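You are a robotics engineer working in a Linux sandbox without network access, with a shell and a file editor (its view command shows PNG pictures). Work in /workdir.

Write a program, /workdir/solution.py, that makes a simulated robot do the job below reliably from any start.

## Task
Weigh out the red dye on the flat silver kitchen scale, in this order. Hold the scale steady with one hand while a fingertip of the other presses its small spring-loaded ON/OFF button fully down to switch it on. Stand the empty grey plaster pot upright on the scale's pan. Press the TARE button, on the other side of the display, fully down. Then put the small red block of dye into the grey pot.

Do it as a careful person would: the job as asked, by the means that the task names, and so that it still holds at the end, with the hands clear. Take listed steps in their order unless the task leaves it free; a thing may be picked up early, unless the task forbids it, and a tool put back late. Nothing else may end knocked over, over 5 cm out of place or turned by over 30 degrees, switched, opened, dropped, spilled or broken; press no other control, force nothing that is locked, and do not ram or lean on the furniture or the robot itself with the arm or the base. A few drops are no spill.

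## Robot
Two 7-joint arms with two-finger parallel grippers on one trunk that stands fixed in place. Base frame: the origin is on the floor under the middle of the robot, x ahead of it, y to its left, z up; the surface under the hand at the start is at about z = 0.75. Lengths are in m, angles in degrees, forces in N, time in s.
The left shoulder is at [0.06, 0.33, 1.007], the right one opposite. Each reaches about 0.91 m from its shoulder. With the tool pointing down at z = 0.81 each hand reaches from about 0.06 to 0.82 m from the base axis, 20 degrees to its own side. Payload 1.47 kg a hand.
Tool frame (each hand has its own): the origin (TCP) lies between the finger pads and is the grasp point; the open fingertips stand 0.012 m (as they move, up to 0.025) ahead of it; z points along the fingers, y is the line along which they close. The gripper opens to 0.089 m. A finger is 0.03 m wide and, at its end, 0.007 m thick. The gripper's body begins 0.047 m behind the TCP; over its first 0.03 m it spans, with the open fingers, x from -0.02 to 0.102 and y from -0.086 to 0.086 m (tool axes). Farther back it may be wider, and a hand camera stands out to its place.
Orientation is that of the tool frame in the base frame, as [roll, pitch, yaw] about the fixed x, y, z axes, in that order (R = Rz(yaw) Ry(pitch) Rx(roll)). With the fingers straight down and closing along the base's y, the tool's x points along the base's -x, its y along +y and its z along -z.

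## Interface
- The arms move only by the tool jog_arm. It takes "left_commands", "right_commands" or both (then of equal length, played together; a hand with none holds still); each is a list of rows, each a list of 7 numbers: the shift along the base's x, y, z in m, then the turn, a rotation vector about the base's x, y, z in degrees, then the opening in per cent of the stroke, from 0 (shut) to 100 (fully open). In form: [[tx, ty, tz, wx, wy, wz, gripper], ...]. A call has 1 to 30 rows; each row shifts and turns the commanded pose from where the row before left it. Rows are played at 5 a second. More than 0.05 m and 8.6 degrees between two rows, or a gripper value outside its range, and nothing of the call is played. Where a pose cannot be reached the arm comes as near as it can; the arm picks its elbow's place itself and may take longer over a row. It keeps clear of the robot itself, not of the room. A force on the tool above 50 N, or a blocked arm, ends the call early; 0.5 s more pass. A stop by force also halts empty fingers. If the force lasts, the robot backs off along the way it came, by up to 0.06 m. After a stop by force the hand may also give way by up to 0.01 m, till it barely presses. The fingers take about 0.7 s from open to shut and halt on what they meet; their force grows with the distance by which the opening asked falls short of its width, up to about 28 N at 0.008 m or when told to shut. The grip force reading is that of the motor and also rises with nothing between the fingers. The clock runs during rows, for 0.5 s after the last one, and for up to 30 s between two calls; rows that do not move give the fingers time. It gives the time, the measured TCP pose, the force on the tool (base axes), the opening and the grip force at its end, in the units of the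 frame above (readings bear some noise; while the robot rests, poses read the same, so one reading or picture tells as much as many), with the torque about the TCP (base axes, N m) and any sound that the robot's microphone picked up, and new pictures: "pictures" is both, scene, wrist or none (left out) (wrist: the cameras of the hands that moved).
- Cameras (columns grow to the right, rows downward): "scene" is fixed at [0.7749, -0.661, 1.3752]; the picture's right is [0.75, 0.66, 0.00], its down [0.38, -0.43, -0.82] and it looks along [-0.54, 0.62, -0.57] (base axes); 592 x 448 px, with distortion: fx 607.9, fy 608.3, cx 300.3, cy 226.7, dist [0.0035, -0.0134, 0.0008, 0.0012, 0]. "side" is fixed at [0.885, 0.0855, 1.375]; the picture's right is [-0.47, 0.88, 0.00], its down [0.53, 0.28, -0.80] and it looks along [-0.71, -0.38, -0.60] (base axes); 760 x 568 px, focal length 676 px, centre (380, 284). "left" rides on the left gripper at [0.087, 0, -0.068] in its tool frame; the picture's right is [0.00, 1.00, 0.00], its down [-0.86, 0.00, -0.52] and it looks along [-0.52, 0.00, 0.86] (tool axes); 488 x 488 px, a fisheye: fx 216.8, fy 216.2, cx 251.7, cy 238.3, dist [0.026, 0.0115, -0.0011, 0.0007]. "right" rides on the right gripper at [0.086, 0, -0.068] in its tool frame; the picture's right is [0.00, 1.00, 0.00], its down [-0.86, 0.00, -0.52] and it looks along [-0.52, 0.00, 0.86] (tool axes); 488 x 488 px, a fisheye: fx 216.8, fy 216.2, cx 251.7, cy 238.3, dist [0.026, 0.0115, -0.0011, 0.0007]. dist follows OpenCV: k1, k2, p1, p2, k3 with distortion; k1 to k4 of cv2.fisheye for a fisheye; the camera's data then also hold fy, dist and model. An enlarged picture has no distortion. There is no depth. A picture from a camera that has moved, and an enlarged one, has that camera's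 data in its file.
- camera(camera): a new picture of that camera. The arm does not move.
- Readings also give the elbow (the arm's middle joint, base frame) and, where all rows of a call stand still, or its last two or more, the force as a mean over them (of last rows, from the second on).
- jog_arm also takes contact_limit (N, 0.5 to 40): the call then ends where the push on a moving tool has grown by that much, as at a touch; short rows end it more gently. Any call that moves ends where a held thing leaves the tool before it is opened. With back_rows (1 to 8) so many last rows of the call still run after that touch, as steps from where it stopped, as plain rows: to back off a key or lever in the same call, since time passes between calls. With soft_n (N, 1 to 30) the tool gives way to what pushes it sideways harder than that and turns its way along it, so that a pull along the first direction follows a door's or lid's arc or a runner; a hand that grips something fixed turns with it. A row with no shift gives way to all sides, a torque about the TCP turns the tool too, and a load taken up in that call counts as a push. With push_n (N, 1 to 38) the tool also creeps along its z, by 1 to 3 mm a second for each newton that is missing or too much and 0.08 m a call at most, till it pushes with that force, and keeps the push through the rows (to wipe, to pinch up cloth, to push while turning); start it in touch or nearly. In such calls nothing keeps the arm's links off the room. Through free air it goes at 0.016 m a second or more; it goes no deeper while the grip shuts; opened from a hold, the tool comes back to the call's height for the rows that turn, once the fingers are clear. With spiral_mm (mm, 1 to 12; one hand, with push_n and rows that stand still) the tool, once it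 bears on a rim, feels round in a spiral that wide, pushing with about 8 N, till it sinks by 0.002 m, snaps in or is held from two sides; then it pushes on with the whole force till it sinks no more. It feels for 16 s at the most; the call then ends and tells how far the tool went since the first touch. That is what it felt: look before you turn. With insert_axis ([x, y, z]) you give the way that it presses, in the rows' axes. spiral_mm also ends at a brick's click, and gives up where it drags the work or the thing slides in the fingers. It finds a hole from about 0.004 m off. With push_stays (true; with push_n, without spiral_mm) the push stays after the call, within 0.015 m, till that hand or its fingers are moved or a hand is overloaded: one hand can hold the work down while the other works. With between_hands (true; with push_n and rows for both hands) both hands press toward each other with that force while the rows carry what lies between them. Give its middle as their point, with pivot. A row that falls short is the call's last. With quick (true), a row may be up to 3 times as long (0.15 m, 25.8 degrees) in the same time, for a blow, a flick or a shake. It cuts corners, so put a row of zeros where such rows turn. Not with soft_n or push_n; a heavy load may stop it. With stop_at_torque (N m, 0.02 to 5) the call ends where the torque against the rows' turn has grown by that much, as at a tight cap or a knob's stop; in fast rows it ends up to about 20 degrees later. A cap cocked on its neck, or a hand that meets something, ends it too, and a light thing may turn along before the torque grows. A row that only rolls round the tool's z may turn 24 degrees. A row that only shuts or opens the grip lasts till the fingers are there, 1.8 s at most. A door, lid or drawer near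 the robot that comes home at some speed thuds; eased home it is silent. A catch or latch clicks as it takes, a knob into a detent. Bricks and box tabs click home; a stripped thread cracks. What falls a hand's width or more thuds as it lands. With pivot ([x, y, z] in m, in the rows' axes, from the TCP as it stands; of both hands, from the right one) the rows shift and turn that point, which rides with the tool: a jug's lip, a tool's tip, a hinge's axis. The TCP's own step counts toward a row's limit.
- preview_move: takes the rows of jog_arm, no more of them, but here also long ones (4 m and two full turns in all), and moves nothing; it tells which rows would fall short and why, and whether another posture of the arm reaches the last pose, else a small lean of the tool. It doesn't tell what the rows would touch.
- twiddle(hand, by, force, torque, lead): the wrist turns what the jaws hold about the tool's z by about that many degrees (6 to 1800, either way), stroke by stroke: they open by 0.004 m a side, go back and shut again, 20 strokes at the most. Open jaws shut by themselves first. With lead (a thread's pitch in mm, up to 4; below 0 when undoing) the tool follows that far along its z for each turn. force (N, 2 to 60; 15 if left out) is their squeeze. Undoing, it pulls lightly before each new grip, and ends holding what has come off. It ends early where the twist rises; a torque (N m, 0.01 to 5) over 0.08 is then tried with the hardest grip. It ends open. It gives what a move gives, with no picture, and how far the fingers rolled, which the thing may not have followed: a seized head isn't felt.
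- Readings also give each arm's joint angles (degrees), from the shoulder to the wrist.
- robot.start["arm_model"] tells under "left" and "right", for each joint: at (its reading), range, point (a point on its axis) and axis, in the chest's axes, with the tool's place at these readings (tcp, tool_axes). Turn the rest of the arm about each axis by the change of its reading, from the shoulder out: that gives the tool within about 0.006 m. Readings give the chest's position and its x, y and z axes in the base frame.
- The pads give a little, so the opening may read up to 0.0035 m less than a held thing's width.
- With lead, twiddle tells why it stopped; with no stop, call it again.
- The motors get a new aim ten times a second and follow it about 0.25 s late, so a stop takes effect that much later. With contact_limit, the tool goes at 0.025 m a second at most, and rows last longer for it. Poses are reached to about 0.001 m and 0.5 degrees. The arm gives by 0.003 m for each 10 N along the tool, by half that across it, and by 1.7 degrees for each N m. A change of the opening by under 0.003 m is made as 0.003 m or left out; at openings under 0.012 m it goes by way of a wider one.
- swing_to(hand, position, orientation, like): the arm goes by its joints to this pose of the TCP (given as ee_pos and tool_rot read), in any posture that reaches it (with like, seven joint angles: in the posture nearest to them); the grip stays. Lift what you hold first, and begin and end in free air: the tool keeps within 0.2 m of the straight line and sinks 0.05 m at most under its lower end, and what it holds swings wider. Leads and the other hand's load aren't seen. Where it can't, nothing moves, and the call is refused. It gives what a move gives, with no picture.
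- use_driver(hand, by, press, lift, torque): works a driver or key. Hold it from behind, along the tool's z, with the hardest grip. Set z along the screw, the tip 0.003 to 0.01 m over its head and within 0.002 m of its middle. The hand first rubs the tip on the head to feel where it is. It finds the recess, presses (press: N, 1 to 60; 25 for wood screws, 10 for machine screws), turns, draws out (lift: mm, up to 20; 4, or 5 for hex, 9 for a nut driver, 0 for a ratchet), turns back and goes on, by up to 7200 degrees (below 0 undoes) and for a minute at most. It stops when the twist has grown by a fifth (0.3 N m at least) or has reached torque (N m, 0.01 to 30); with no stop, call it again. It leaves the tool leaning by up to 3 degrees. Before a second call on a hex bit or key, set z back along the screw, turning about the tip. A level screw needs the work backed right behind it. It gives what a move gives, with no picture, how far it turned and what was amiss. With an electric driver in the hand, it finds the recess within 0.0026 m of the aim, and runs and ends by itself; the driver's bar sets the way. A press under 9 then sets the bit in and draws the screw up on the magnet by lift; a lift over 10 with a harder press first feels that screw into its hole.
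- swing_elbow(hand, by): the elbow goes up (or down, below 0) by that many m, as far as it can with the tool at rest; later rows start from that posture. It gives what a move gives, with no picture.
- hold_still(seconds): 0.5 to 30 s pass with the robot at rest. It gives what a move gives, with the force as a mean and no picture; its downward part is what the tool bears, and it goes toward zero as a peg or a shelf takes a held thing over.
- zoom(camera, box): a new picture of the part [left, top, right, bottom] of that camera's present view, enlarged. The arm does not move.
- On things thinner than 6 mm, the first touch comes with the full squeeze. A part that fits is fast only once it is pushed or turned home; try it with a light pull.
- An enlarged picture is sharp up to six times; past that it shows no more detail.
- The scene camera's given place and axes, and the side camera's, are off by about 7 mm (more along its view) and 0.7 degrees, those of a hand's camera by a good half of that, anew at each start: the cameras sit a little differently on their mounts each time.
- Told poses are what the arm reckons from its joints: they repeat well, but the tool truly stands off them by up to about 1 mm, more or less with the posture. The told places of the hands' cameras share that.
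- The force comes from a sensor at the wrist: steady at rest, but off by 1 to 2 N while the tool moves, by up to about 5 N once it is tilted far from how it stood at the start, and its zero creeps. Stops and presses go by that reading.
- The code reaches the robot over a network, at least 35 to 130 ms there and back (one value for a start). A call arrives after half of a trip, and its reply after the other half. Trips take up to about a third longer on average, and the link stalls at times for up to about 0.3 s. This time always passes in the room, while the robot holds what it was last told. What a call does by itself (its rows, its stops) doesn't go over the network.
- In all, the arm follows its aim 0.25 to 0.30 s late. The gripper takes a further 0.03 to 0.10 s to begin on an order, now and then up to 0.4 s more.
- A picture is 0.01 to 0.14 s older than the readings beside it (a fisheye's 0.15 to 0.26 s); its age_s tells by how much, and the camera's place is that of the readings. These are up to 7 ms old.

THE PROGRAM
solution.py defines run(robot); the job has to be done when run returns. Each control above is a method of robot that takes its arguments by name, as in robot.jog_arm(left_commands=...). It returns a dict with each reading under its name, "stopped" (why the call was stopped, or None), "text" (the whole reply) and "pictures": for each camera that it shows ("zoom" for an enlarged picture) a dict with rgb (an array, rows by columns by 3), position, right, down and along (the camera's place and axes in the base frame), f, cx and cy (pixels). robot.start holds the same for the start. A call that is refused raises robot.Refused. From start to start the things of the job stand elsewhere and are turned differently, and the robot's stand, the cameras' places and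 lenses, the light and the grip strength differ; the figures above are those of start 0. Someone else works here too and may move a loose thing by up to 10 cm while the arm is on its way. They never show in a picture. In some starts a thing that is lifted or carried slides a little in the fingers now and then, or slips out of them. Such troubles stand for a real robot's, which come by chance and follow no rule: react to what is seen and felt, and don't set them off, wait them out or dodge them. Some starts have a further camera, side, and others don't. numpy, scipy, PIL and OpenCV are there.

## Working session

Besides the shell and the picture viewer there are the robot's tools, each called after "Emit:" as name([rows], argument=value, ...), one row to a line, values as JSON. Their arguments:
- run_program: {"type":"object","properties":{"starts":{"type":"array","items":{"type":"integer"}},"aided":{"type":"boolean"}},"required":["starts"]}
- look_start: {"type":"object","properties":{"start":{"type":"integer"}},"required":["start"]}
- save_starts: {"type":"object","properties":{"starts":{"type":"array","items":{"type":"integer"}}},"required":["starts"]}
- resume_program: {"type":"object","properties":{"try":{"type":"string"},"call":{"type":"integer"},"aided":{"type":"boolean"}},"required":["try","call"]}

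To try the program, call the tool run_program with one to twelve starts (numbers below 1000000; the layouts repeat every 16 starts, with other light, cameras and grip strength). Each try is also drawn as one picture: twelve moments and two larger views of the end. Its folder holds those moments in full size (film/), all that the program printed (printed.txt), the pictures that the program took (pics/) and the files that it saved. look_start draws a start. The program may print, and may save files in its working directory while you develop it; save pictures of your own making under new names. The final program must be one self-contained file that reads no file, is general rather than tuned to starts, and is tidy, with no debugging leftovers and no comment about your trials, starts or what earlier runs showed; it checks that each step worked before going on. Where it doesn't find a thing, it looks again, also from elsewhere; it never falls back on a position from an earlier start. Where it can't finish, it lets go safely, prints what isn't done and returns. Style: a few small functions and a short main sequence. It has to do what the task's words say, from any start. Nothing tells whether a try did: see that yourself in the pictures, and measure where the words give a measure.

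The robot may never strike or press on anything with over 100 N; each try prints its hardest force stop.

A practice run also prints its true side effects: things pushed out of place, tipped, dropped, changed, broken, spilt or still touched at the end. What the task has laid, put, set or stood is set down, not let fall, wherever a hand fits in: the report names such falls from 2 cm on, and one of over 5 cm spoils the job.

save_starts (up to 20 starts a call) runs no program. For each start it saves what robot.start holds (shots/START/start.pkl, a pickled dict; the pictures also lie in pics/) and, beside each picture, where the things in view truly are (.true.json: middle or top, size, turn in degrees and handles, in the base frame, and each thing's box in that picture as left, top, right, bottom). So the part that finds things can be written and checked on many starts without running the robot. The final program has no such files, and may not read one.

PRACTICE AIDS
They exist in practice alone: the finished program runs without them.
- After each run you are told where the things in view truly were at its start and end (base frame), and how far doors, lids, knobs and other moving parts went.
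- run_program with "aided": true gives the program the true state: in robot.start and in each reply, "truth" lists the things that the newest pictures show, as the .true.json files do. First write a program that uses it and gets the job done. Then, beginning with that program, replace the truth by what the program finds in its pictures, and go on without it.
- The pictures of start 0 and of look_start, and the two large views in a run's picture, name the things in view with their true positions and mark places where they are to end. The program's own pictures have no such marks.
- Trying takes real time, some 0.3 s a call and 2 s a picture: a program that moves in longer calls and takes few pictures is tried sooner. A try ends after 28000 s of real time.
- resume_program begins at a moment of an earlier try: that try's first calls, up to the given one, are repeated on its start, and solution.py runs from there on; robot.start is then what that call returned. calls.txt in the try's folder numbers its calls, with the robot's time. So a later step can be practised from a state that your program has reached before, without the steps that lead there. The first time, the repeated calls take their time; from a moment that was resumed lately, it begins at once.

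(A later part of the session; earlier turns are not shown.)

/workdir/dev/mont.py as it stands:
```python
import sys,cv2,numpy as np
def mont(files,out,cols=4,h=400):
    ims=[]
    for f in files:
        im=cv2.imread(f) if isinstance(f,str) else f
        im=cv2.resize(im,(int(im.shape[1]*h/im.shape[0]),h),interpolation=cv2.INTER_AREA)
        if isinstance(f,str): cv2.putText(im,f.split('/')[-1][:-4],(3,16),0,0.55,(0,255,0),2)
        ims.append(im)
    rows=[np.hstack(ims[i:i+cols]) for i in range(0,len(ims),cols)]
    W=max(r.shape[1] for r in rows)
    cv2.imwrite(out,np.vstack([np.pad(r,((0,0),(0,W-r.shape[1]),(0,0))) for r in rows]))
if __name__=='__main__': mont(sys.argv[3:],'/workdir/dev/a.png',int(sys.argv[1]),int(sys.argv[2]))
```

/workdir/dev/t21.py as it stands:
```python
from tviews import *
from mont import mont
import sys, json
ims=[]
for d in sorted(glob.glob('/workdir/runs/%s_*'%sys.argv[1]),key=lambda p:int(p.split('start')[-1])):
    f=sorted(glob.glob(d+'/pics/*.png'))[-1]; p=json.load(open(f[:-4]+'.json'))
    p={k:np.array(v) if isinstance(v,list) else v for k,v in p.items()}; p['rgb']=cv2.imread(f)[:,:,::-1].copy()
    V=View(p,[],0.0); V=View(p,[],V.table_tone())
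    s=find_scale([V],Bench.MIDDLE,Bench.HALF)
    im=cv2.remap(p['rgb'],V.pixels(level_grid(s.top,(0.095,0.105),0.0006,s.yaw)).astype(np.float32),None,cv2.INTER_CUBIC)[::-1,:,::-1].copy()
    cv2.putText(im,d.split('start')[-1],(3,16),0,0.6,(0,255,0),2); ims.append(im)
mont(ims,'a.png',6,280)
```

View /workdir/dev/b.png

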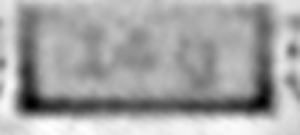

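Emit:
run_program(starts=[11403,12220,13037,13854,14658,15474,16290,17107,17925,18745,19567,20369])

```text
start 11403: the program ran to its end; ended at 170 s after 87 calls; force stops 0; side effects: none; picture: runs/017_start11403/film.png
truly, at the start (base frame, m): kitchen scale middle [0.412, 0.024, 0.759], turned 4.0 degrees; scale power button middle [0.368, -0.054, 0.769], slid to -0.0 (shut 0.0, open 0.001); candle pot middle [0.4, -0.162, 0.777], turned -129.0 degrees; scale pan top [0.411, 0.036, 0.768], turned 4.0 degrees; tare button middle [0.466, -0.047, 0.769], slid to -0.0 (shut 0.0, open 0.001); block of candle dye middle [0.266, -0.08, 0.758], turned 147.0 degrees; cork middle [0.439, 0.319, 0.965], turned -36.0 degrees; cork middle [0.501, 0.314, 0.966], turned -35.0 degrees; oil bottle middle [0.439, 0.319, 0.856], turned -36.0 degrees; cork middle [0.434, 0.397, 0.963], turned -1.0 degrees; confetti paper cup middle [0.518, -0.348, 0.784], turned -39.0 degrees; oil bottle middle [0.501, 0.314, 0.857], turned -35.0 degrees; note spike middle [0.559, 0.202, 0.865], turned -28.0 degrees; leaflet middle [0.401, -0.437, 0.75], its own corners [[0.322, -0.539, 0.75], [0.47, -0.546, 0.75], [0.48, -0.336, 0.75], [0.332, -0.329, 0.751]], 100% lying open; cork middle [0.52, 0.434, 0.968], turned -15.0 degrees; oil bottle middle [0.434, 0.397, 0.855], turned -1.0 degrees
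truly, at the end (base frame, m): kitchen scale middle [0.412, 0.024, 0.759], turned 4.0 degrees; scale power button middle [0.368, -0.054, 0.769], slid to -0.0 (shut 0.0, open 0.001); candle pot middle [0.413, 0.038, 0.795], turned -121.0 degrees; scale pan top [0.411, 0.036, 0.768], turned 4.0 degrees; tare button middle [0.466, -0.047, 0.769], slid to -0.0 (shut 0.0, open 0.001); block of candle dye middle [0.417, 0.039, 0.784], turned 147.0 degrees; cork middle [0.434, 0.397, 0.963], turned -1.0 degrees; cork middle [0.439, 0.319, 0.965], turned -36.0 degrees; cork middle [0.501, 0.314, 0.966], turned -35.0 degrees; oil bottle middle [0.433, 0.474, 0.856], turned -16.0 degrees; oil bottle middle [0.434, 0.397, 0.855], turned -1.0 degrees; oil bottle middle [0.52, 0.434, 0.858], turned -15.0 degrees; oil bottle middle [0.439, 0.319, 0.856], turned -36.0 degrees; oil bottle middle [0.501, 0.314, 0.857], turned -35.0 degrees; oil bottle middle [0.44, 0.612, 0.855], turned -52.0 degrees; leaflet middle [0.401, -0.437, 0.75], its own corners [[0.322, -0.539, 0.75], [0.47, -0.546, 0.75], [0.48, -0.336, 0.75], [0.332, -0.329, 0.751]], 100% lying open
truly, parts that move: scale power button slides from 0 (shut) to 1 (open) mm: -0 at the start, -0 to 1 on the way, -0 at the end; tare button slides from 0 (shut) to 1 (open) mm: -0 at the start, -0 to 1 on the way, -0 at the end; pliers handle turns from 0 (shut) to 7 (open) degrees: -0 at the start, -0 to -0 on the way, -0 at the end

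start 12220: the program ran to its end; ended at 180 s after 89 calls; force stops 0; side effects: none; picture: runs/017_start12220/film.png
truly, at the start (base frame, m): kitchen scale middle [0.335, 0.065, 0.759], turned 102.0 degrees; scale power button middle [0.418, 0.032, 0.769], slid to -0.0 (shut 0.0, open 0.001); candle pot middle [0.421, -0.206, 0.777], turned -156.0 degrees; scale pan top [0.323, 0.063, 0.768], turned 102.0 degrees; tare button middle [0.398, 0.128, 0.769], slid to -0.0 (shut 0.0, open 0.001); block of candle dye middle [0.292, -0.279, 0.758], turned -93.0 degrees; cork middle [0.389, 0.319, 0.965], turned -36.0 degrees; cork middle [0.451, 0.314, 0.966], turned -35.0 degrees; confetti paper cup middle [0.468, -0.348, 0.784], turned -39.0 degrees; leaflet middle [0.351, -0.437, 0.75], its own corners [[0.272, -0.539, 0.75], [0.42, -0.546, 0.75], [0.43, -0.336, 0.75], [0.282, -0.329, 0.751]], 100% lying open; cork middle [0.384, 0.397, 0.963], turned -1.0 degrees; oil bottle middle [0.389, 0.319, 0.856], turned -36.0 degrees; oil bottle middle [0.451, 0.314, 0.857], turned -35.0 degrees; red-taped note spike middle [0.573, -0.154, 0.866], turned -37.0 degrees; note spike middle [0.509, 0.202, 0.865], turned -28.0 degrees; cork middle [0.47, 0.434, 0.968], turned -15.0 degrees
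truly, at the end (base frame, m): kitchen scale middle [0.335, 0.065, 0.759], turned 102.0 degrees; scale power button middle [0.418, 0.032, 0.769], slid to -0.0 (shut 0.0, open 0.001); candle pot middle [0.325, 0.061, 0.795], turned 158.0 degrees; scale pan top [0.323, 0.063, 0.768], turned 102.0 degrees; tare button middle [0.398, 0.128, 0.769], slid to -0.0 (shut 0.0, open 0.001); block of candle dye middle [0.326, 0.065, 0.784], turned -93.0 degrees; cork middle [0.47, 0.434, 0.968], turned -15.0 degrees; cork middle [0.383, 0.474, 0.964], turned -16.0 degrees; cork middle [0.384, 0.397, 0.963], turned -1.0 degrees; cork middle [0.389, 0.319, 0.965], turned -36.0 degrees; cork middle [0.451, 0.314, 0.966], turned -35.0 degrees; cork middle [0.39, 0.612, 0.963], turned -52.0 degrees; oil bottle middle [0.47, 0.434, 0.858], turned -15.0 degrees; oil bottle middle [0.383, 0.474, 0.856], turned -16.0 degrees; oil bottle middle [0.384, 0.397, 0.855], turned -1.0 degrees; oil bottle middle [0.389, 0.319, 0.856], turned -36.0 degrees
truly, parts that move: scale power button slides from 0 (shut) to 1 (open) mm: -0 at the start, -0 to 1 on the way, -0 at the end; tare button slides from 0 (shut) to 1 (open) mm: -0 at the start, -0 to 1 on the way, -0 at the end; pliers handle turns from 0 (shut) to 7 (open) degrees: -0 at the start, -0 to -0 on the way, -0 at the end

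start 13037: the program ran to its end; ended at 176 s after 88 calls; force stops 0; side effects: none; picture: runs/017_start13037/film.png
truly, at the start (base frame, m): kitchen scale middle [0.319, 0.035, 0.759], turned 67.0 degrees; scale power button middle [0.369, -0.039, 0.769], slid to -0.0 (shut 0.0, open 0.001); candle pot middle [0.314, -0.367, 0.777], turned -164.0 degrees; scale pan top [0.308, 0.04, 0.768], turned 67.0 degrees; tare button middle [0.407, 0.052, 0.769], slid to -0.0 (shut 0.0, open 0.001); block of candle dye middle [0.242, -0.156, 0.758], turned -37.0 degrees; cork middle [0.451, 0.214, 0.966], turned -35.0 degrees; cork middle [0.389, 0.219, 0.965], turned -36.0 degrees; confetti paper cup middle [0.468, -0.448, 0.784], turned -39.0 degrees; cork middle [0.384, 0.297, 0.963], turned -1.0 degrees; leaflet middle [0.351, -0.537, 0.75], its own corners [[0.272, -0.639, 0.75], [0.42, -0.646, 0.75], [0.43, -0.436, 0.75], [0.282, -0.429, 0.751]], 100% lying open; oil bottle middle [0.451, 0.214, 0.857], turned -35.0 degrees; red-taped note spike middle [0.573, -0.254, 0.866], turned -37.0 degrees; cork middle [0.47, 0.334, 0.968], turned -15.0 degrees; oil bottle middle [0.389, 0.219, 0.856], turned -36.0 degrees; note spike middle [0.509, 0.102, 0.865], turned -28.0 degrees
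truly, at the end (base frame, m): kitchen scale middle [0.319, 0.035, 0.759], turned 67.0 degrees; scale power button middle [0.369, -0.039, 0.769], slid to -0.0 (shut 0.0, open 0.001); candle pot middle [0.308, 0.04, 0.795], turned -159.0 degrees; scale pan top [0.308, 0.04, 0.768], turned 67.0 degrees; tare button middle [0.407, 0.052, 0.769], slid to -0.0 (shut 0.0, open 0.001); block of candle dye middle [0.31, 0.038, 0.784], turned -37.0 degrees; cork middle [0.39, 0.512, 0.963], turned -52.0 degrees; cork middle [0.383, 0.374, 0.964], turned -16.0 degrees; cork middle [0.47, 0.334, 0.968], turned -15.0 degrees; cork middle [0.384, 0.297, 0.963], turned -1.0 degrees; cork middle [0.389, 0.219, 0.965], turned -36.0 degrees; cork middle [0.451, 0.214, 0.966], turned -35.0 degrees; oil bottle middle [0.39, 0.512, 0.855], turned -52.0 degrees; oil bottle middle [0.383, 0.374, 0.856], turned -16.0 degrees; oil bottle middle [0.47, 0.334, 0.858], turned -15.0 degrees; oil bottle middle [0.384, 0.297, 0.855], turned -1.0 degrees
truly, parts that move: scale power button slides from 0 (shut) to 1 (open) mm: -0 at the start, -0 to 1 on the way, -0 at the end; tare button slides from 0 (shut) to 1 (open) mm: -0 at the start, -0 to 1 on the way, -0 at the end; pliers handle turns from 0 (shut) to 7 (open) degrees: -0 at the start, -0 to -0 on the way, -0 at the end

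start 13854: the program ran to its end; ended at 175 s after 87 calls; force stops 0; side effects: none; picture: runs/017_start13854/film.png
truly, at the start (base frame, m): kitchen scale middle [0.319, 0.048, 0.759], turned 66.0 degrees; scale power button middle [0.368, -0.027, 0.769], slid to -0.0 (shut 0.0, open 0.001); candle pot middle [0.427, -0.183, 0.777], turned 63.0 degrees; scale pan top [0.308, 0.053, 0.768], turned 66.0 degrees; tare button middle [0.407, 0.063, 0.769], slid to -0.0 (shut 0.0, open 0.001); block of candle dye middle [0.298, -0.395, 0.758], turned 155.0 degrees; cork middle [0.389, 0.219, 0.965], turned -36.0 degrees; cork middle [0.451, 0.214, 0.966], turned -35.0 degrees; cork middle [0.384, 0.297, 0.963], turned -1.0 degrees; oil bottle middle [0.389, 0.219, 0.856], turned -36.0 degrees; cork middle [0.47, 0.334, 0.968], turned -15.0 degrees; oil bottle middle [0.451, 0.214, 0.857], turned -35.0 degrees; cork middle [0.383, 0.374, 0.964], turned -16.0 degrees; confetti paper cup middle [0.468, -0.448, 0.784], turned -39.0 degrees; red-taped note spike middle [0.573, -0.254, 0.866], turned -37.0 degrees; oil bottle middle [0.384, 0.297, 0.855], turned -1.0 degrees
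truly, at the end (base frame, m): kitchen scale middle [0.319, 0.048, 0.759], turned 66.0 degrees; scale power button middle [0.368, -0.027, 0.769], slid to -0.0 (shut 0.0, open 0.001); candle pot middle [0.306, 0.053, 0.795], turned 64.0 degrees; scale pan top [0.308, 0.053, 0.768], turned 66.0 degrees; tare button middle [0.407, 0.063, 0.769], slid to -0.0 (shut 0.0, open 0.001); block of candle dye middle [0.308, 0.052, 0.784], turned 156.0 degrees; cork middle [0.39, 0.512, 0.963], turned -52.0 degrees; cork middle [0.383, 0.374, 0.964], turned -16.0 degrees; cork middle [0.47, 0.334, 0.968], turned -15.0 degrees; cork middle [0.384, 0.297, 0.963], turned -1.0 degrees; cork middle [0.389, 0.219, 0.965], turned -36.0 degrees; cork middle [0.451, 0.214, 0.966], turned -35.0 degrees; oil bottle middle [0.39, 0.512, 0.855], turned -52.0 degrees; oil bottle middle [0.383, 0.374, 0.856], turned -16.0 degrees; oil bottle middle [0.47, 0.334, 0.858], turned -15.0 degrees; oil bottle middle [0.384, 0.297, 0.855], turned -1.0 degrees
truly, parts that move: scale power button slides from 0 (shut) to 1 (open) mm: -0 at the start, -0 to 1 on the way, -0 at the end; tare button slides from 0 (shut) to 1 (open) mm: -0 at the start, -0 to 1 on the way, -0 at the end; pliers handle turns from 0 (shut) to 7 (open) degrees: -0 at the start, -0 to -0 on the way, -0 at the end

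start 14658: the program ran to its end; ended at 197 s after 85 calls; force stops 0; side effects: none; picture: runs/017_start14658/film.png
truly, at the start (base frame, m): kitchen scale middle [0.594, 0.186, 0.759], turned -77.0 degrees; scale power button middle [0.51, 0.217, 0.769], slid to -0.0 (shut 0.0, open 0.001); candle pot middle [0.645, -0.102, 0.777], turned 150.0 degrees; scale pan top [0.606, 0.189, 0.768], turned -77.0 degrees; tare button middle [0.532, 0.121, 0.769], slid to -0.0 (shut 0.0, open 0.001); block of candle dye middle [0.537, -0.244, 0.758], turned 166.0 degrees; cork middle [0.689, 0.369, 0.965], turned -36.0 degrees; cork middle [0.684, 0.447, 0.963], turned -1.0 degrees; cork middle [0.751, 0.364, 0.966], turned -35.0 degrees; oil bottle middle [0.689, 0.369, 0.856], turned -36.0 degrees; cork middle [0.683, 0.524, 0.964], turned -16.0 degrees; oil bottle middle [0.684, 0.447, 0.855], turned -1.0 degrees; oil bottle middle [0.751, 0.364, 0.857], turned -35.0 degrees
truly, at the end (base frame, m): kitchen scale middle [0.594, 0.186, 0.759], turned -77.0 degrees; scale power button middle [0.51, 0.217, 0.769], slid to -0.0 (shut 0.0, open 0.001); candle pot middle [0.607, 0.189, 0.795], turned -132.0 degrees; scale pan top [0.606, 0.189, 0.768], turned -77.0 degrees; tare button middle [0.532, 0.121, 0.769], slid to -0.0 (shut 0.0, open 0.001); block of candle dye middle [0.605, 0.188, 0.784], turned 165.0 degrees; cork middle [0.684, 0.447, 0.963], turned -1.0 degrees; cork middle [0.683, 0.524, 0.964], turned -16.0 degrees; cork middle [0.689, 0.369, 0.965], turned -36.0 degrees; cork middle [0.751, 0.364, 0.966], turned -35.0 degrees; cork middle [0.77, 0.484, 0.968], turned -15.0 degrees; oil bottle middle [0.684, 0.447, 0.855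], turned -1.0 degrees; oil bottle middle [0.683, 0.524, 0.856], turned -16.0 degrees; oil bottle middle [0.689, 0.369, 0.856], turned -36.0 degrees; leaflet middle [0.651, -0.387, 0.75], its own corners [[0.572, -0.489, 0.75], [0.72, -0.496, 0.75], [0.73, -0.286, 0.75], [0.582, -0.279, 0.751]], 100% lying open; oil bottle middle [0.751, 0.364, 0.857], turned -35.0 degrees
truly, parts that move: scale power button slides from 0 (shut) to 1 (open) mm: -0 at the start, -0 to 1 on the way, -0 at the end; tare button slides from 0 (shut) to 1 (open) mm: -0 at the start, -0 to 1 on the way, -0 at the end; pliers handle turns from 0 (shut) to 7 (open) degrees: -0 at the start, -0 to -0 on the way, -0 at the end

start 15474: the program ran to its end; ended at 211 s after 86 calls; force stops 0; side effects: none; picture: runs/017_start15474/film.png
truly, at the start (base frame, m): kitchen scale middle [0.594, 0.186, 0.759], turned -77.0 degrees; scale power button middle [0.51, 0.217, 0.769], slid to -0.0 (shut 0.0, open 0.001); candle pot middle [0.645, -0.102, 0.777], turned 150.0 degrees; scale pan top [0.606, 0.189, 0.768], turned -77.0 degrees; tare button middle [0.532, 0.122, 0.769], slid to -0.0 (shut 0.0, open 0.001); block of candle dye middle [0.537, -0.244, 0.758], turned 166.0 degrees; cork middle [0.689, 0.369, 0.965], turned -36.0 degrees; leaflet middle [0.651, -0.387, 0.75], its own corners [[0.572, -0.489, 0.75], [0.72, -0.496, 0.75], [0.73, -0.286, 0.75], [0.582, -0.279, 0.751]], 100% lying open; confetti paper cup middle [0.768, -0.298, 0.784], turned -39.0 degrees
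truly, at the end (base frame, m): kitchen scale middle [0.594, 0.186, 0.759], turned -77.0 degrees; scale power button middle [0.51, 0.217, 0.769], slid to -0.0 (shut 0.0, open 0.001); candle pot middle [0.602, 0.191, 0.795], turned -129.0 degrees; scale pan top [0.606, 0.189, 0.768], turned -77.0 degrees; tare button middle [0.532, 0.122, 0.769], slid to -0.0 (shut 0.0, open 0.001); block of candle dye middle [0.603, 0.192, 0.784], turned 166.0 degrees; cork middle [0.684, 0.447, 0.963], turned -1.0 degrees; cork middle [0.683, 0.524, 0.964], turned -16.0 degrees; cork middle [0.689, 0.369, 0.965], turned -36.0 degrees; cork middle [0.75, 0.364, 0.966], turned -35.0 degrees; cork middle [0.77, 0.484, 0.968], turned -15.0 degrees; oil bottle middle [0.684, 0.447, 0.855], turned -1.0 degrees; oil bottle middle [0.683, 0.524, 0.856], turned -16.0 degrees; oil bottle middle [0.689, 0.369, 0.856], turned -36.0 degrees; leaflet middle [0.651, -0.387, 0.75], its own corners [[0.572, -0.489, 0.75], [0.72, -0.496, 0.75], [0.73, -0.286, 0.75], [0.582, -0.279, 0.751]], 100% lying open; oil bottle middle [0.75, 0.364, 0.857], turned -35.0 degrees
truly, parts that move: scale power button slides from 0 (shut) to 1 (open) mm: -0 at the start, -0 to 1 on the way, -0 at the end; tare button slides from 0 (shut) to 1 (open) mm: -0 at the start, -0 to 1 on the way, -0 at the end; pliers handle turns from 0 (shut) to 7 (open) degrees: -0 at the start, -0 to -0 on the way, -0 at the end

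start 16290: the program ran to its end; ended at 223 s after 93 calls; force stops 0; side effects: none; picture: runs/017_start16290/film.png
truly, at the start (base frame, m): kitchen scale middle [0.594, 0.186, 0.759], turned -77.0 degrees; scale power button middle [0.51, 0.217, 0.769], slid to -0.0 (shut 0.0, open 0.001); candle pot middle [0.645, -0.102, 0.777], turned 150.0 degrees; scale pan top [0.606, 0.189, 0.768], turned -77.0 degrees; tare button middle [0.532, 0.121, 0.769], slid to -0.0 (shut 0.0, open 0.001); block of candle dye middle [0.537, -0.244, 0.758], turned 166.0 degrees; cork middle [0.689, 0.369, 0.965], turned -36.0 degrees; cork middle [0.684, 0.447, 0.963], turned -1.0 degrees; cork middle [0.751, 0.364, 0.966], turned -35.0 degrees; oil bottle middle [0.689, 0.369, 0.856], turned -36.0 degrees; cork middle [0.683, 0.524, 0.964], turned -16.0 degrees; oil bottle middle [0.684, 0.447, 0.855], turned -1.0 degrees; oil bottle middle [0.751, 0.364, 0.857], turned -35.0 degrees
truly, at the end (base frame, m): kitchen scale middle [0.594, 0.186, 0.759], turned -77.0 degrees; scale power button middle [0.51, 0.217, 0.769], slid to -0.0 (shut 0.0, open 0.001); candle pot middle [0.605, 0.188, 0.795], turned -139.0 degrees; scale pan top [0.606, 0.189, 0.768], turned -77.0 degrees; tare button middle [0.532, 0.121, 0.769], slid to -0.0 (shut 0.0, open 0.001); block of candle dye middle [0.606, 0.187, 0.784], turned 165.0 degrees; cork middle [0.684, 0.447, 0.963], turned -1.0 degrees; cork middle [0.683, 0.524, 0.964], turned -16.0 degrees; cork middle [0.689, 0.369, 0.965], turned -36.0 degrees; cork middle [0.751, 0.364, 0.966], turned -35.0 degrees; cork middle [0.69, 0.662, 0.963], turned -52.0 degrees; cork middle [0.77, 0.484, 0.968], turned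 -15.0 degrees; oil bottle middle [0.684, 0.447, 0.855], turned -1.0 degrees; oil bottle middle [0.683, 0.524, 0.856], turned -16.0 degrees; oil bottle middle [0.689, 0.369, 0.856], turned -36.0 degrees; leaflet middle [0.651, -0.387, 0.75], its own corners [[0.572, -0.489, 0.75], [0.72, -0.496, 0.75], [0.73, -0.286, 0.75], [0.582, -0.279, 0.751]], 100% lying open
truly, parts that move: scale power button slides from 0 (shut) to 1 (open) mm: -0 at the start, -0 to 1 on the way, -0 at the end; tare button slides from 0 (shut) to 1 (open) mm: -0 at the start, -0 to 1 on the way, -0 at the end; pliers handle turns from 0 (shut) to 7 (open) degrees: -0 at the start, -0 to -0 on the way, -0 at the end

start 17107: the program ran to its end; ended at 173 s after 86 calls; force stops 0; side effects: none; picture: runs/017_start17107/film.png
truly, at the start (base frame, m): kitchen scale middle [0.327, 0.091, 0.759], turned 173.0 degrees; scale power button middle [0.384, 0.159, 0.769], slid to -0.0 (shut 0.0, open 0.001); candle pot middle [0.453, -0.12, 0.777], turned -93.0 degrees; scale pan top [0.326, 0.079, 0.768], turned 173.0 degrees; tare button middle [0.287, 0.171, 0.769], slid to -0.0 (shut 0.0, open 0.001); block of candle dye middle [0.213, -0.093, 0.758], turned 103.0 degrees; cork middle [0.389, 0.269, 0.965], turned -36.0 degrees; cork middle [0.451, 0.264, 0.966], turned -35.0 degrees; cork middle [0.384, 0.347, 0.963], turned -1.0 degrees; cork middle [0.47, 0.384, 0.968], turned -15.0 degrees; cork middle [0.383, 0.424, 0.964], turned -16.0 degrees; oil bottle middle [0.389, 0.269, 0.856], turned -36.0 degrees; oil bottle middle [0.451, 0.264, 0.857], turned -35.0 degrees; oil bottle middle [0.384, 0.347, 0.855], turned -1.0 degrees; oil bottle middle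 [0.47, 0.384, 0.858], turned -15.0 degrees; oil bottle middle [0.383, 0.424, 0.856], turned -16.0 degrees
truly, at the end (base frame, m): kitchen scale middle [0.327, 0.091, 0.759], turned 173.0 degrees; scale power button middle [0.384, 0.159, 0.769], slid to -0.0 (shut 0.0, open 0.001); candle pot middle [0.324, 0.077, 0.795], turned -96.0 degrees; scale pan top [0.326, 0.079, 0.768], turned 173.0 degrees; tare button middle [0.287, 0.171, 0.769], slid to -0.0 (shut 0.0, open 0.001); block of candle dye middle [0.322, 0.079, 0.784], turned 103.0 degrees; cork middle [0.383, 0.424, 0.964], turned -16.0 degrees; cork middle [0.47, 0.384, 0.968], turned -15.0 degrees; cork middle [0.384, 0.347, 0.963], turned -1.0 degrees; cork middle [0.39, 0.562, 0.963], turned -52.0 degrees; cork middle [0.389, 0.269, 0.965], turned -36.0 degrees; cork middle [0.451, 0.264, 0.966], turned -35.0 degrees; oil bottle middle [0.383, 0.424, 0.856], turned -16.0 degrees; oil bottle middle [0.47, 0.384, 0.858], turned -15.0 degrees; oil bottle middle [0.384, 0.347, 0.855], turned -1.0 degrees; oil bottle middle [0.39, 0.562, 0.855], turned -52.0 degrees
truly, parts that move: scale power button slides from 0 (shut) to 1 (open) mm: -0 at the start, -0 to 1 on the way, -0 at the end; tare button slides from 0 (shut) to 1 (open) mm: -0 at the start, -0 to 1 on the way, -0 at the end; pliers handle turns from 0 (shut) to 7 (open) degrees: -0 at the start, -0 to -0 on the way, -0 at the end

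start 17925: the program ran to its end; ended at 178 s after 87 calls; force stops 0; side effects: none; picture: runs/017_start17925/film.png
truly, at the start (base frame, m): kitchen scale middle [0.387, 0.063, 0.759], turned -172.0 degrees; scale power button middle [0.426, 0.144, 0.769], slid to -0.0 (shut 0.0, open 0.001); candle pot middle [0.334, -0.262, 0.777], turned -66.0 degrees; scale pan top [0.389, 0.052, 0.768], turned -172.0 degrees; tare button middle [0.329, 0.131, 0.769], slid to -0.0 (shut 0.0, open 0.001); block of candle dye middle [0.282, -0.095, 0.758], turned 61.0 degrees; cork middle [0.45, 0.264, 0.966], turned -35.0 degrees; cork middle [0.389, 0.269, 0.965], turned -36.0 degrees; cork middle [0.384, 0.347, 0.963], turned -1.0 degrees; oil bottle middle [0.45, 0.264, 0.857], turned -35.0 degrees; oil bottle middle [0.389, 0.269, 0.856], turned -36.0 degrees; cork middle [0.47, 0.384, 0.968], turned -15.0 degrees; note spike middle [0.509, 0.152, 0.865], turned -28.0 degrees; cork middle [0.383, 0.424, 0.964], turned -16.0 degrees; oil bottle middle [0.384, 0.347, 0.855], turned -1.0 degrees; oil bottle middle [0.47, 0.384, 0.858], turned -15.0 degrees
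truly, at the end (base frame, m): kitchen scale middle [0.387, 0.063, 0.759], turned -172.0 degrees; scale power button middle [0.426, 0.144, 0.769], slid to -0.0 (shut 0.0, open 0.001); candle pot middle [0.386, 0.054, 0.795], turned -66.0 degrees; scale pan top [0.389, 0.052, 0.768], turned -172.0 degrees; tare button middle [0.329, 0.131, 0.769], slid to -0.0 (shut 0.0, open 0.001); block of candle dye middle [0.382, 0.053, 0.784], turned 61.0 degrees; cork middle [0.383, 0.424, 0.964], turned -16.0 degrees; cork middle [0.47, 0.384, 0.968], turned -15.0 degrees; cork middle [0.384, 0.347, 0.963], turned -1.0 degrees; cork middle [0.389, 0.562, 0.963], turned -52.0 degrees; cork middle [0.389, 0.269, 0.965], turned -36.0 degrees; cork middle [0.45, 0.264, 0.966], turned -35.0 degrees; oil bottle middle [0.383, 0.424, 0.856], turned -16.0 degrees; oil bottle middle [0.47, 0.384, 0.858], turned -15.0 degrees; oil bottle middle [0.384, 0.347, 0.855], turned -1.0 degrees; oil bottle middle [0.389, 0.562, 0.855], turned -52.0 degrees
truly, parts that move: scale power button slides from 0 (shut) to 1 (open) mm: -0 at the start, -0 to 1 on the way, -0 at the end; tare button slides from 0 (shut) to 1 (open) mm: -0 at the start, -0 to 1 on the way, -0 at the end; pliers handle turns from 0 (shut) to 7 (open) degrees: -0 at the start, -0 to -0 on the way, -0 at the end

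start 18745: the program ran to its end; ended at 220 s after 103 calls; force stops 0; side effects: none; picture: runs/017_start18745/film.png
truly, at the start (base frame, m): kitchen scale middle [0.387, 0.063, 0.759], turned -172.0 degrees; scale power button middle [0.426, 0.144, 0.769], slid to -0.0 (shut 0.0, open 0.001); candle pot middle [0.303, -0.303, 0.777], turned 13.0 degrees; scale pan top [0.389, 0.051, 0.768], turned -172.0 degrees; tare button middle [0.329, 0.131, 0.769], slid to -0.0 (shut 0.0, open 0.001); block of candle dye middle [0.423, -0.11, 0.758], turned 89.0 degrees; cork middle [0.451, 0.264, 0.966], turned -35.0 degrees; cork middle [0.389, 0.269, 0.965], turned -36.0 degrees; oil bottle middle [0.451, 0.264, 0.857], turned -35.0 degrees; cork middle [0.384, 0.347, 0.963], turned -1.0 degrees; oil bottle middle [0.389, 0.269, 0.856], turned -36.0 degrees; note spike middle [0.509, 0.152, 0.865], turned -28.0 degrees; cork middle [0.47, 0.384, 0.968], turned -15.0 degrees; oil bottle middle [0.384, 0.347, 0.855], turned -1.0 degrees; note spike middle [0.642, 0.159, 0.865], turned -32.0 degrees; cork middle [0.383, 0.424, 0.964], turned -16.0 degrees
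truly, at the end (base frame, m): kitchen scale middle [0.324, 0.099, 0.759], turned -173.0 degrees; scale power button middle [0.363, 0.179, 0.769], slid to -0.0 (shut 0.0, open 0.001); candle pot middle [0.33, 0.089, 0.795], turned 19.0 degrees; scale pan top [0.325, 0.087, 0.768], turned -173.0 degrees; tare button middle [0.266, 0.167, 0.769], slid to -0.0 (shut 0.0, open 0.001); block of candle dye middle [0.328, 0.091, 0.784], turned 88.0 degrees; cork middle [0.383, 0.424, 0.964], turned -16.0 degrees; cork middle [0.47, 0.384, 0.968], turned -15.0 degrees; cork middle [0.384, 0.347, 0.963], turned -1.0 degrees; cork middle [0.39, 0.562, 0.963], turned -52.0 degrees; cork middle [0.389, 0.269, 0.965], turned -36.0 degrees; cork middle [0.451, 0.264, 0.966], turned -35.0 degrees; oil bottle middle [0.383, 0.424, 0.856], turned -16.0 degrees; oil bottle middle [0.47, 0.384, 0.858], turned -15.0 degrees; oil bottle middle [0.384, 0.347, 0.855], turned -1.0 degrees; oil bottle middle [0.39, 0.562, 0.855], turned -52.0 degrees
truly, parts that move: scale power button slides from 0 (shut) to 1 (open) mm: -0 at the start, -0 to 1 on the way, -0 at the end; tare button slides from 0 (shut) to 1 (open) mm: -0 at the start, -0 to 1 on the way, -0 at the end; pliers handle turns from 0 (shut) to 7 (open) degrees: -0 at the start, -0 to -0 on the way, -0 at the end

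start 19567: the program ran to its end; ended at 242 s after 109 calls; force stops 0; side effects: none; picture: runs/017_start19567/film.png
truly, at the start (base frame, m): kitchen scale middle [0.303, 0.154, 0.759], turned -76.0 degrees; scale power button middle [0.219, 0.183, 0.769], slid to -0.0 (shut 0.0, open 0.001); candle pot middle [0.396, -0.115, 0.777], turned 121.0 degrees; scale pan top [0.315, 0.157, 0.768], turned -76.0 degrees; tare button middle [0.243, 0.088, 0.769], slid to -0.0 (shut 0.0, open 0.001); block of candle dye middle [0.304, -0.237, 0.758], turned 59.0 degrees; cork middle [0.45, 0.314, 0.966], turned -35.0 degrees; cork middle [0.389, 0.319, 0.965], turned -36.0 degrees; cork middle [0.384, 0.397, 0.963], turned -1.0 degrees; cork middle [0.47, 0.434, 0.968], turned -15.0 degrees; cork middle [0.383, 0.474, 0.964], turned -16.0 degrees; oil bottle middle [0.45, 0.314, 0.857], turned -35.0 degrees; oil bottle middle [0.389, 0.319, 0.856], turned -36.0 degrees; oil bottle middle [0.384, 0.397, 0.855], turned -1.0 degrees; oil bottle middle [0.47, 0.434, 0.858], turned -15.0 degrees; oil bottle middle [0.383, 0.474, 0.856], turned -16.0 degrees
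truly, at the end (base frame, m): kitchen scale middle [0.365, 0.105, 0.759], turned -75.0 degrees; scale power button middle [0.281, 0.134, 0.769], slid to -0.0 (shut 0.0, open 0.001); candle pot middle [0.376, 0.11, 0.795], turned 120.0 degrees; scale pan top [0.377, 0.108, 0.768], turned -75.0 degrees; tare button middle [0.305, 0.039, 0.769], slid to -0.0 (shut 0.0, open 0.001); block of candle dye middle [0.374, 0.108, 0.784], turned 59.0 degrees; cork middle [0.384, 0.397, 0.963], turned -1.0 degrees; cork middle [0.389, 0.319, 0.965], turned -36.0 degrees; cork middle [0.45, 0.314, 0.966], turned -35.0 degrees; oil bottle middle [0.47, 0.434, 0.858], turned -15.0 degrees; oil bottle middle [0.383, 0.474, 0.856], turned -16.0 degrees; oil bottle middle [0.384, 0.397, 0.855], turned -1.0 degrees; oil bottle middle [0.389, 0.319, 0.856], turned -36.0 degrees; oil bottle middle [0.45, 0.314, 0.857], turned -35.0 degrees; oil bottle middle [0.389, 0.612, 0.855], turned -52.0 degrees; confetti paper cup middle [0.468, -0.348, 0.784], turned -39.0 degrees
truly, parts that move: scale power button slides from 0 (shut) to 1 (open) mm: -0 at the start, -0 to 1 on the way, -0 at the end; tare button slides from 0 (shut) to 1 (open) mm: -0 at the start, -0 to 1 on the way, -0 at the end; pliers handle turns from 0 (shut) to 7 (open) degrees: -0 at the start, -0 to -0 on the way, -0 at the end

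start 20369: the program ran to its end; ended at 165 s after 86 calls; force stops 0; side effects: none; picture: runs/017_start20369/film.png
truly, at the start (base frame, m): kitchen scale middle [0.313, 0.077, 0.759], turned -76.0 degrees; scale power button middle [0.229, 0.106, 0.769], slid to -0.0 (shut 0.0, open 0.001); candle pot middle [0.32, -0.247, 0.777], turned -32.0 degrees; scale pan top [0.325, 0.08, 0.768], turned -76.0 degrees; tare button middle [0.253, 0.011, 0.769], slid to -0.0 (shut 0.0, open 0.001); block of candle dye middle [0.346, -0.085, 0.758], turned -50.0 degrees; confetti paper cup middle [0.468, -0.348, 0.784], turned -39.0 degrees; cork middle [0.389, 0.319, 0.965], turned -36.0 degrees; cork middle [0.45, 0.314, 0.966], turned -35.0 degrees; red-taped note spike middle [0.573, -0.154, 0.866], turned -37.0 degrees; leaflet middle [0.351, -0.437, 0.75], its own corners [[0.272, -0.539, 0.75], [0.42, -0.546, 0.75], [0.43, -0.336, 0.75], [0.282, -0.329, 0.751]], 100% lying open; cork middle [0.384, 0.397, 0.963], turned -1.0 degrees; paper mat middle [0.616, -0.529, 0.75], its own corners [[0.42, -0.658, 0.75], [0.799, -0.675, 0.75], [0.812, -0.401, 0.75], [0.433, -0.383, 0.751]], 100% lying open; oil bottle middle [0.389, 0.319, 0.856], turned -36.0 degrees; oil bottle middle [0.45, 0.314, 0.857], turned -35.0 degrees; note spike middle [0.509, 0.202, 0.865], turned -28.0 degrees
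truly, at the end (base frame, m): kitchen scale middle [0.313, 0.077, 0.759], turned -75.0 degrees; scale power button middle [0.229, 0.106, 0.769], slid to -0.0 (shut 0.0, open 0.001); candle pot middle [0.325, 0.078, 0.795], turned -26.0 degrees; scale pan top [0.325, 0.08, 0.768], turned -75.0 degrees; tare button middle [0.253, 0.011, 0.769], slid to -0.0 (shut 0.0, open 0.001); block of candle dye middle [0.326, 0.079, 0.784], turned -50.0 degrees; cork middle [0.389, 0.319, 0.965], turned -36.0 degrees; oil bottle middle [0.384, 0.397, 0.855], turned -1.0 degrees; oil bottle middle [0.389, 0.319, 0.856], turned -36.0 degrees; oil bottle middle [0.45, 0.314, 0.857], turned -35.0 degrees; confetti paper cup middle [0.468, -0.348, 0.784], turned -39.0 degrees; leaflet middle [0.351, -0.437, 0.75], its own corners [[0.272, -0.539, 0.75], [0.42, -0.546, 0.75], [0.43, -0.336, 0.75], [0.282, -0.329, 0.751]], 100% lying open; pliers handle middle [0.571, 0.323, 0.762], turned to -0.0 degrees (shut 0.0, open 7.0); paper mat middle [0.616, -0.529, 0.75], its own corners [[0.42, -0.658, 0.75], [0.799, -0.675, 0.75], [0.812, -0.401, 0.75], [0.433, -0.383, 0.751]], 100% lying open; pliers middle [0.61, 0.325, 0.761], turned 60.0 degrees; note spike middle [0.509, 0.202, 0.865], turned -28.0 degrees
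truly, parts that move: scale power button slides from 0 (shut) to 1 (open) mm: -0 at the start, -0 to 1 on the way, -0 at the end; tare button slides from 0 (shut) to 1 (open) mm: -0 at the start, -0 to 1 on the way, -0 at the end; pliers handle turns from 0 (shut) to 7 (open) degrees: -0 at the start, -0 to -0 on the way, -0 at the end
```

```bash
cd /workdir/dev; ls -d ../runs/017*; for f in ../runs/017*/printed.txt; do echo "== $f"; cat "$f"; done; python3 t21.py 017; ls -la a.png ../solution.py
```

```text
../runs/017_start11403
../runs/017_start12220
../runs/017_start13037
../runs/017_start13854
../runs/017_start14658
../runs/017_start15474
../runs/017_start16290
../runs/017_start17107
../runs/017_start17925
../runs/017_start18745
../runs/017_start19567
../runs/017_start20369
== ../runs/017_start11403/printed.txt
== ../runs/017_start12220/printed.txt
== ../runs/017_start13037/printed.txt
== ../runs/017_start13854/printed.txt
== ../runs/017_start14658/printed.txt
== ../runs/017_start15474/printed.txt
== ../runs/017_start16290/printed.txt
== ../runs/017_start17107/printed.txt
== ../runs/017_start17925/printed.txt
== ../runs/017_start18745/printed.txt
== ../runs/017_start19567/printed.txt
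== ../runs/017_start20369/printed.txt
-rw-r--r-- 1 agent agent   52171 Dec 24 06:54 ../solution.py
-rw-r--r-- 1 agent agent 1196310 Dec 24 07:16 a.png
```

View /workdir/dev/a.png

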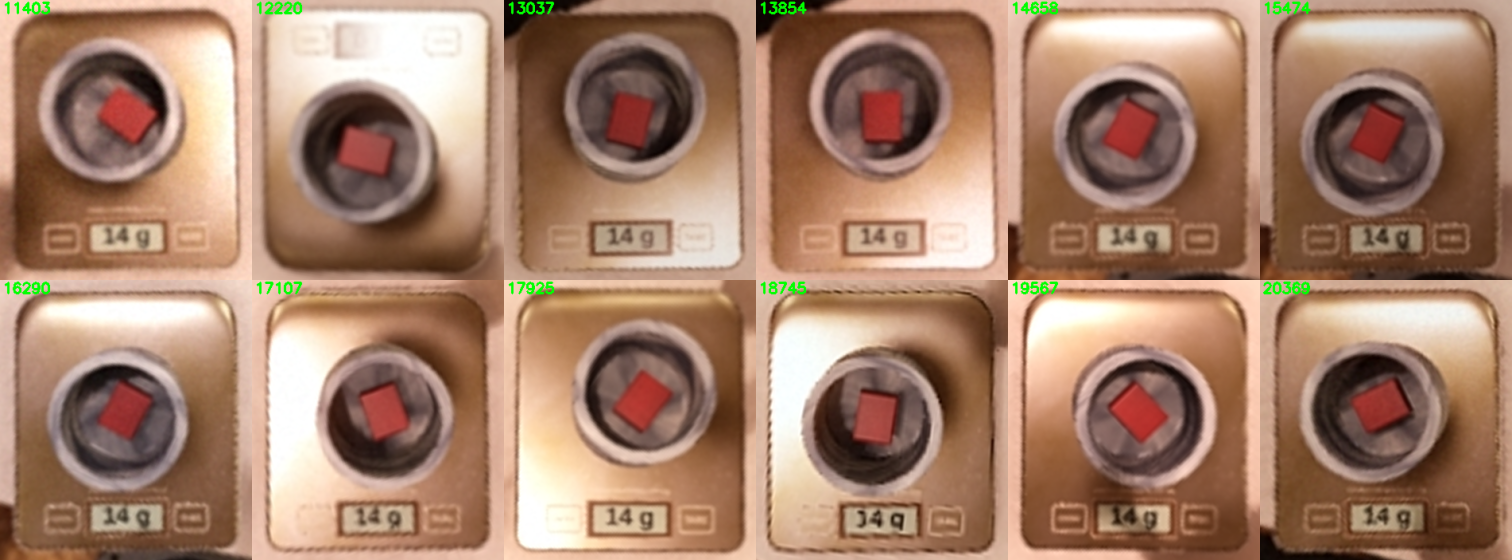

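```bash
cd /workdir; grep -n "open(\|np.load\|pickle\|truth\|imwrite\|\.save(\|print(" solution.py; python3 -m py_compile solution.py && echo ok; tail -45 solution.py
```

```text
1094:        print(f"Not done: {', '.join(name for name, _ in steps)} ({trouble}).")
1098:        print(f"Not done: park the hands ({trouble}).")
ok
STEPS = [("switch the scale on", switch_on), ("stand the pot on the pan", stand_pot),
         ("press TARE", tare), ("put the dye into the pot", add_dye)]


def persist(bench, step):
    """Repeat a step until its own check passes."""
    looked_closer = False
    for _ in range(2 * ATTEMPTS):
        try:
            if step(bench):
                return
        except NoWay:
            if looked_closer:
                raise
            hands_clear(bench.rig)
            bench.look_closer()
            looked_closer = True
        for hand in HANDS:
            bench.rig.withdraw(hand)
    raise Stuck("it failed every time")


def hands_clear(rig):
    """Set down whatever is still held and take both hands away."""
    for hand in sorted(HANDS, key=lambda name: -rig.pose(name)[0][2]):
        if rig.holds(hand):
            lower(rig, hand, np.r_[rig.pose(hand)[0][:2], TABLE + FINGERTIP + 0.008])
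            let_go(rig, hand, 0.012)
        rig.park(hand)


def run(robot):
    rig = Rig(robot)
    bench, steps = Bench(rig), list(STEPS)
    try:
        bench.survey(list(FOOTPRINTS), [rig.view(*shot) for shot in robot.start["pictures"].items()])
        while steps:
            persist(bench, steps[0][1])
            steps.pop(0)
    except (Stuck, robot.Refused) as trouble:
        print(f"Not done: {', '.join(name for name, _ in steps)} ({trouble}).")
    try:
        hands_clear(rig)
    except (Stuck, robot.Refused) as trouble:
        print(f"Not done: park the hands ({trouble}).")
```

```bash
cd /workdir; cat dev/t21.py; ls runs/017_start12220 runs/017_start12220/pics runs/017_start12220/film; tail -30 runs/017_start12220/calls.txt | cut -c1-200
```

```text
from tviews import *
from mont import mont
import sys, json
ims=[]
for d in sorted(glob.glob('/workdir/runs/%s_*'%sys.argv[1]),key=lambda p:int(p.split('start')[-1])):
    f=sorted(glob.glob(d+'/pics/*.png'))[-1]; p=json.load(open(f[:-4]+'.json'))
    p={k:np.array(v) if isinstance(v,list) else v for k,v in p.items()}; p['rgb']=cv2.imread(f)[:,:,::-1].copy()
    V=View(p,[],0.0); V=View(p,[],V.table_tone())
    s=find_scale([V],Bench.MIDDLE,Bench.HALF)
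    im=cv2.remap(p['rgb'],V.pixels(level_grid(s.top,(0.095,0.105),0.0006,s.yaw)).astype(np.float32),None,cv2.INTER_CUBIC)[::-1,:,::-1].copy()
    cv2.putText(im,d.split('start')[-1],(3,16),0,0.6,(0,255,0),2); ims.append(im)
mont(ims,'a.png',6,280)
runs/017_start12220:
calls.txt
film
film.png
pics
printed.txt
solution.py

runs/017_start12220/film:
00_0s.png
01_11s.png
02_43s.png
03_55s.png
04_69s.png
05_82s.png
06_95s.png
07_106s.png
08_124s.png
09_138s.png
10_166s.png
11_180s.png

runs/017_start12220/pics:
000_left.json
000_left.png
000_right.json
000_right.png
000_scene.json
000_scene.png
000_side.json
000_side.png
005_scene.json
005_scene.png
006_right.json
006_right.png
007_left.json
007_left.png
008_side.json
008_side.png
011_left.json
011_left.png
014_right.json
014_right.png
022_left.json
022_left.png
032_right.json
032_right.png
043_left.json
043_left.png
044_zoom.json
044_zoom.png
045_scene.json
045_scene.png
046_zoom.json
046_zoom.png
053_right.json
053_right.png
056_right.json
056_right.png
062_right.json
062_right.png
069_right.json
069_right.png
070_right.json
070_right.png
075_left.json
075_left.png
083_left.json
083_left.png
084_left.json
084_left.png
085_left.json
085_left.png
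086_zoom.json
086_zoom.png
091_left.json
091_left.png
094_left.json
094_left.png
099_left.json
099_left.png
107_left.json
107_left.png
108_left.json
108_left.png
109_left.json
109_left.png
110_left.json
110_left.png
60 130.6 s jog_arm
61 133.2 s jog_arm
62 135.6 s jog_arm
63 138.0 s jog_arm
64 140.6 s jog_arm
65 140.7 s camera
66 141.3 s camera
67 141.5 s camera
68 141.6 s zoom
69 144.1 s jog_arm
70 146.0 s swing_to
71 148.4 s jog_arm
72 148.5 s camera
73 150.3 s jog_arm
74 153.1 s jog_arm
75 153.2 s camera
76 154.6 s jog_arm
77 156.6 s jog_arm
78 161.6 s jog_arm
79 161.7 s camera
80 166.2 s jog_arm
81 170.5 s jog_arm
82 171.7 s jog_arm
83 173.8 s jog_arm
84 176.1 s jog_arm
85 176.2 s camera
86 176.4 s camera
87 176.5 s camera
88 176.9 s camera
89 179.8 s swing_to
```

```bash
cd /workdir/runs/017_start12220; python3 -c "
import cv2, numpy as np
fs=['pics/046_zoom.png','pics/086_zoom.png','pics/107_left.png','pics/110_left.png']
ims=[]
for f in fs:
    im=cv2.imread(f); im=cv2.resize(im,(760,760),interpolation=cv2.INTER_CUBIC); cv2.putText(im,f,(3,20),0,0.7,(0,255,0),2); ims.append(im)
cv2.imwrite('/workdir/dev/b.png',np.vstack([np.hstack(ims[:2]),np.hstack(ims[2:])]))
"
```

```text
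(no output)
```

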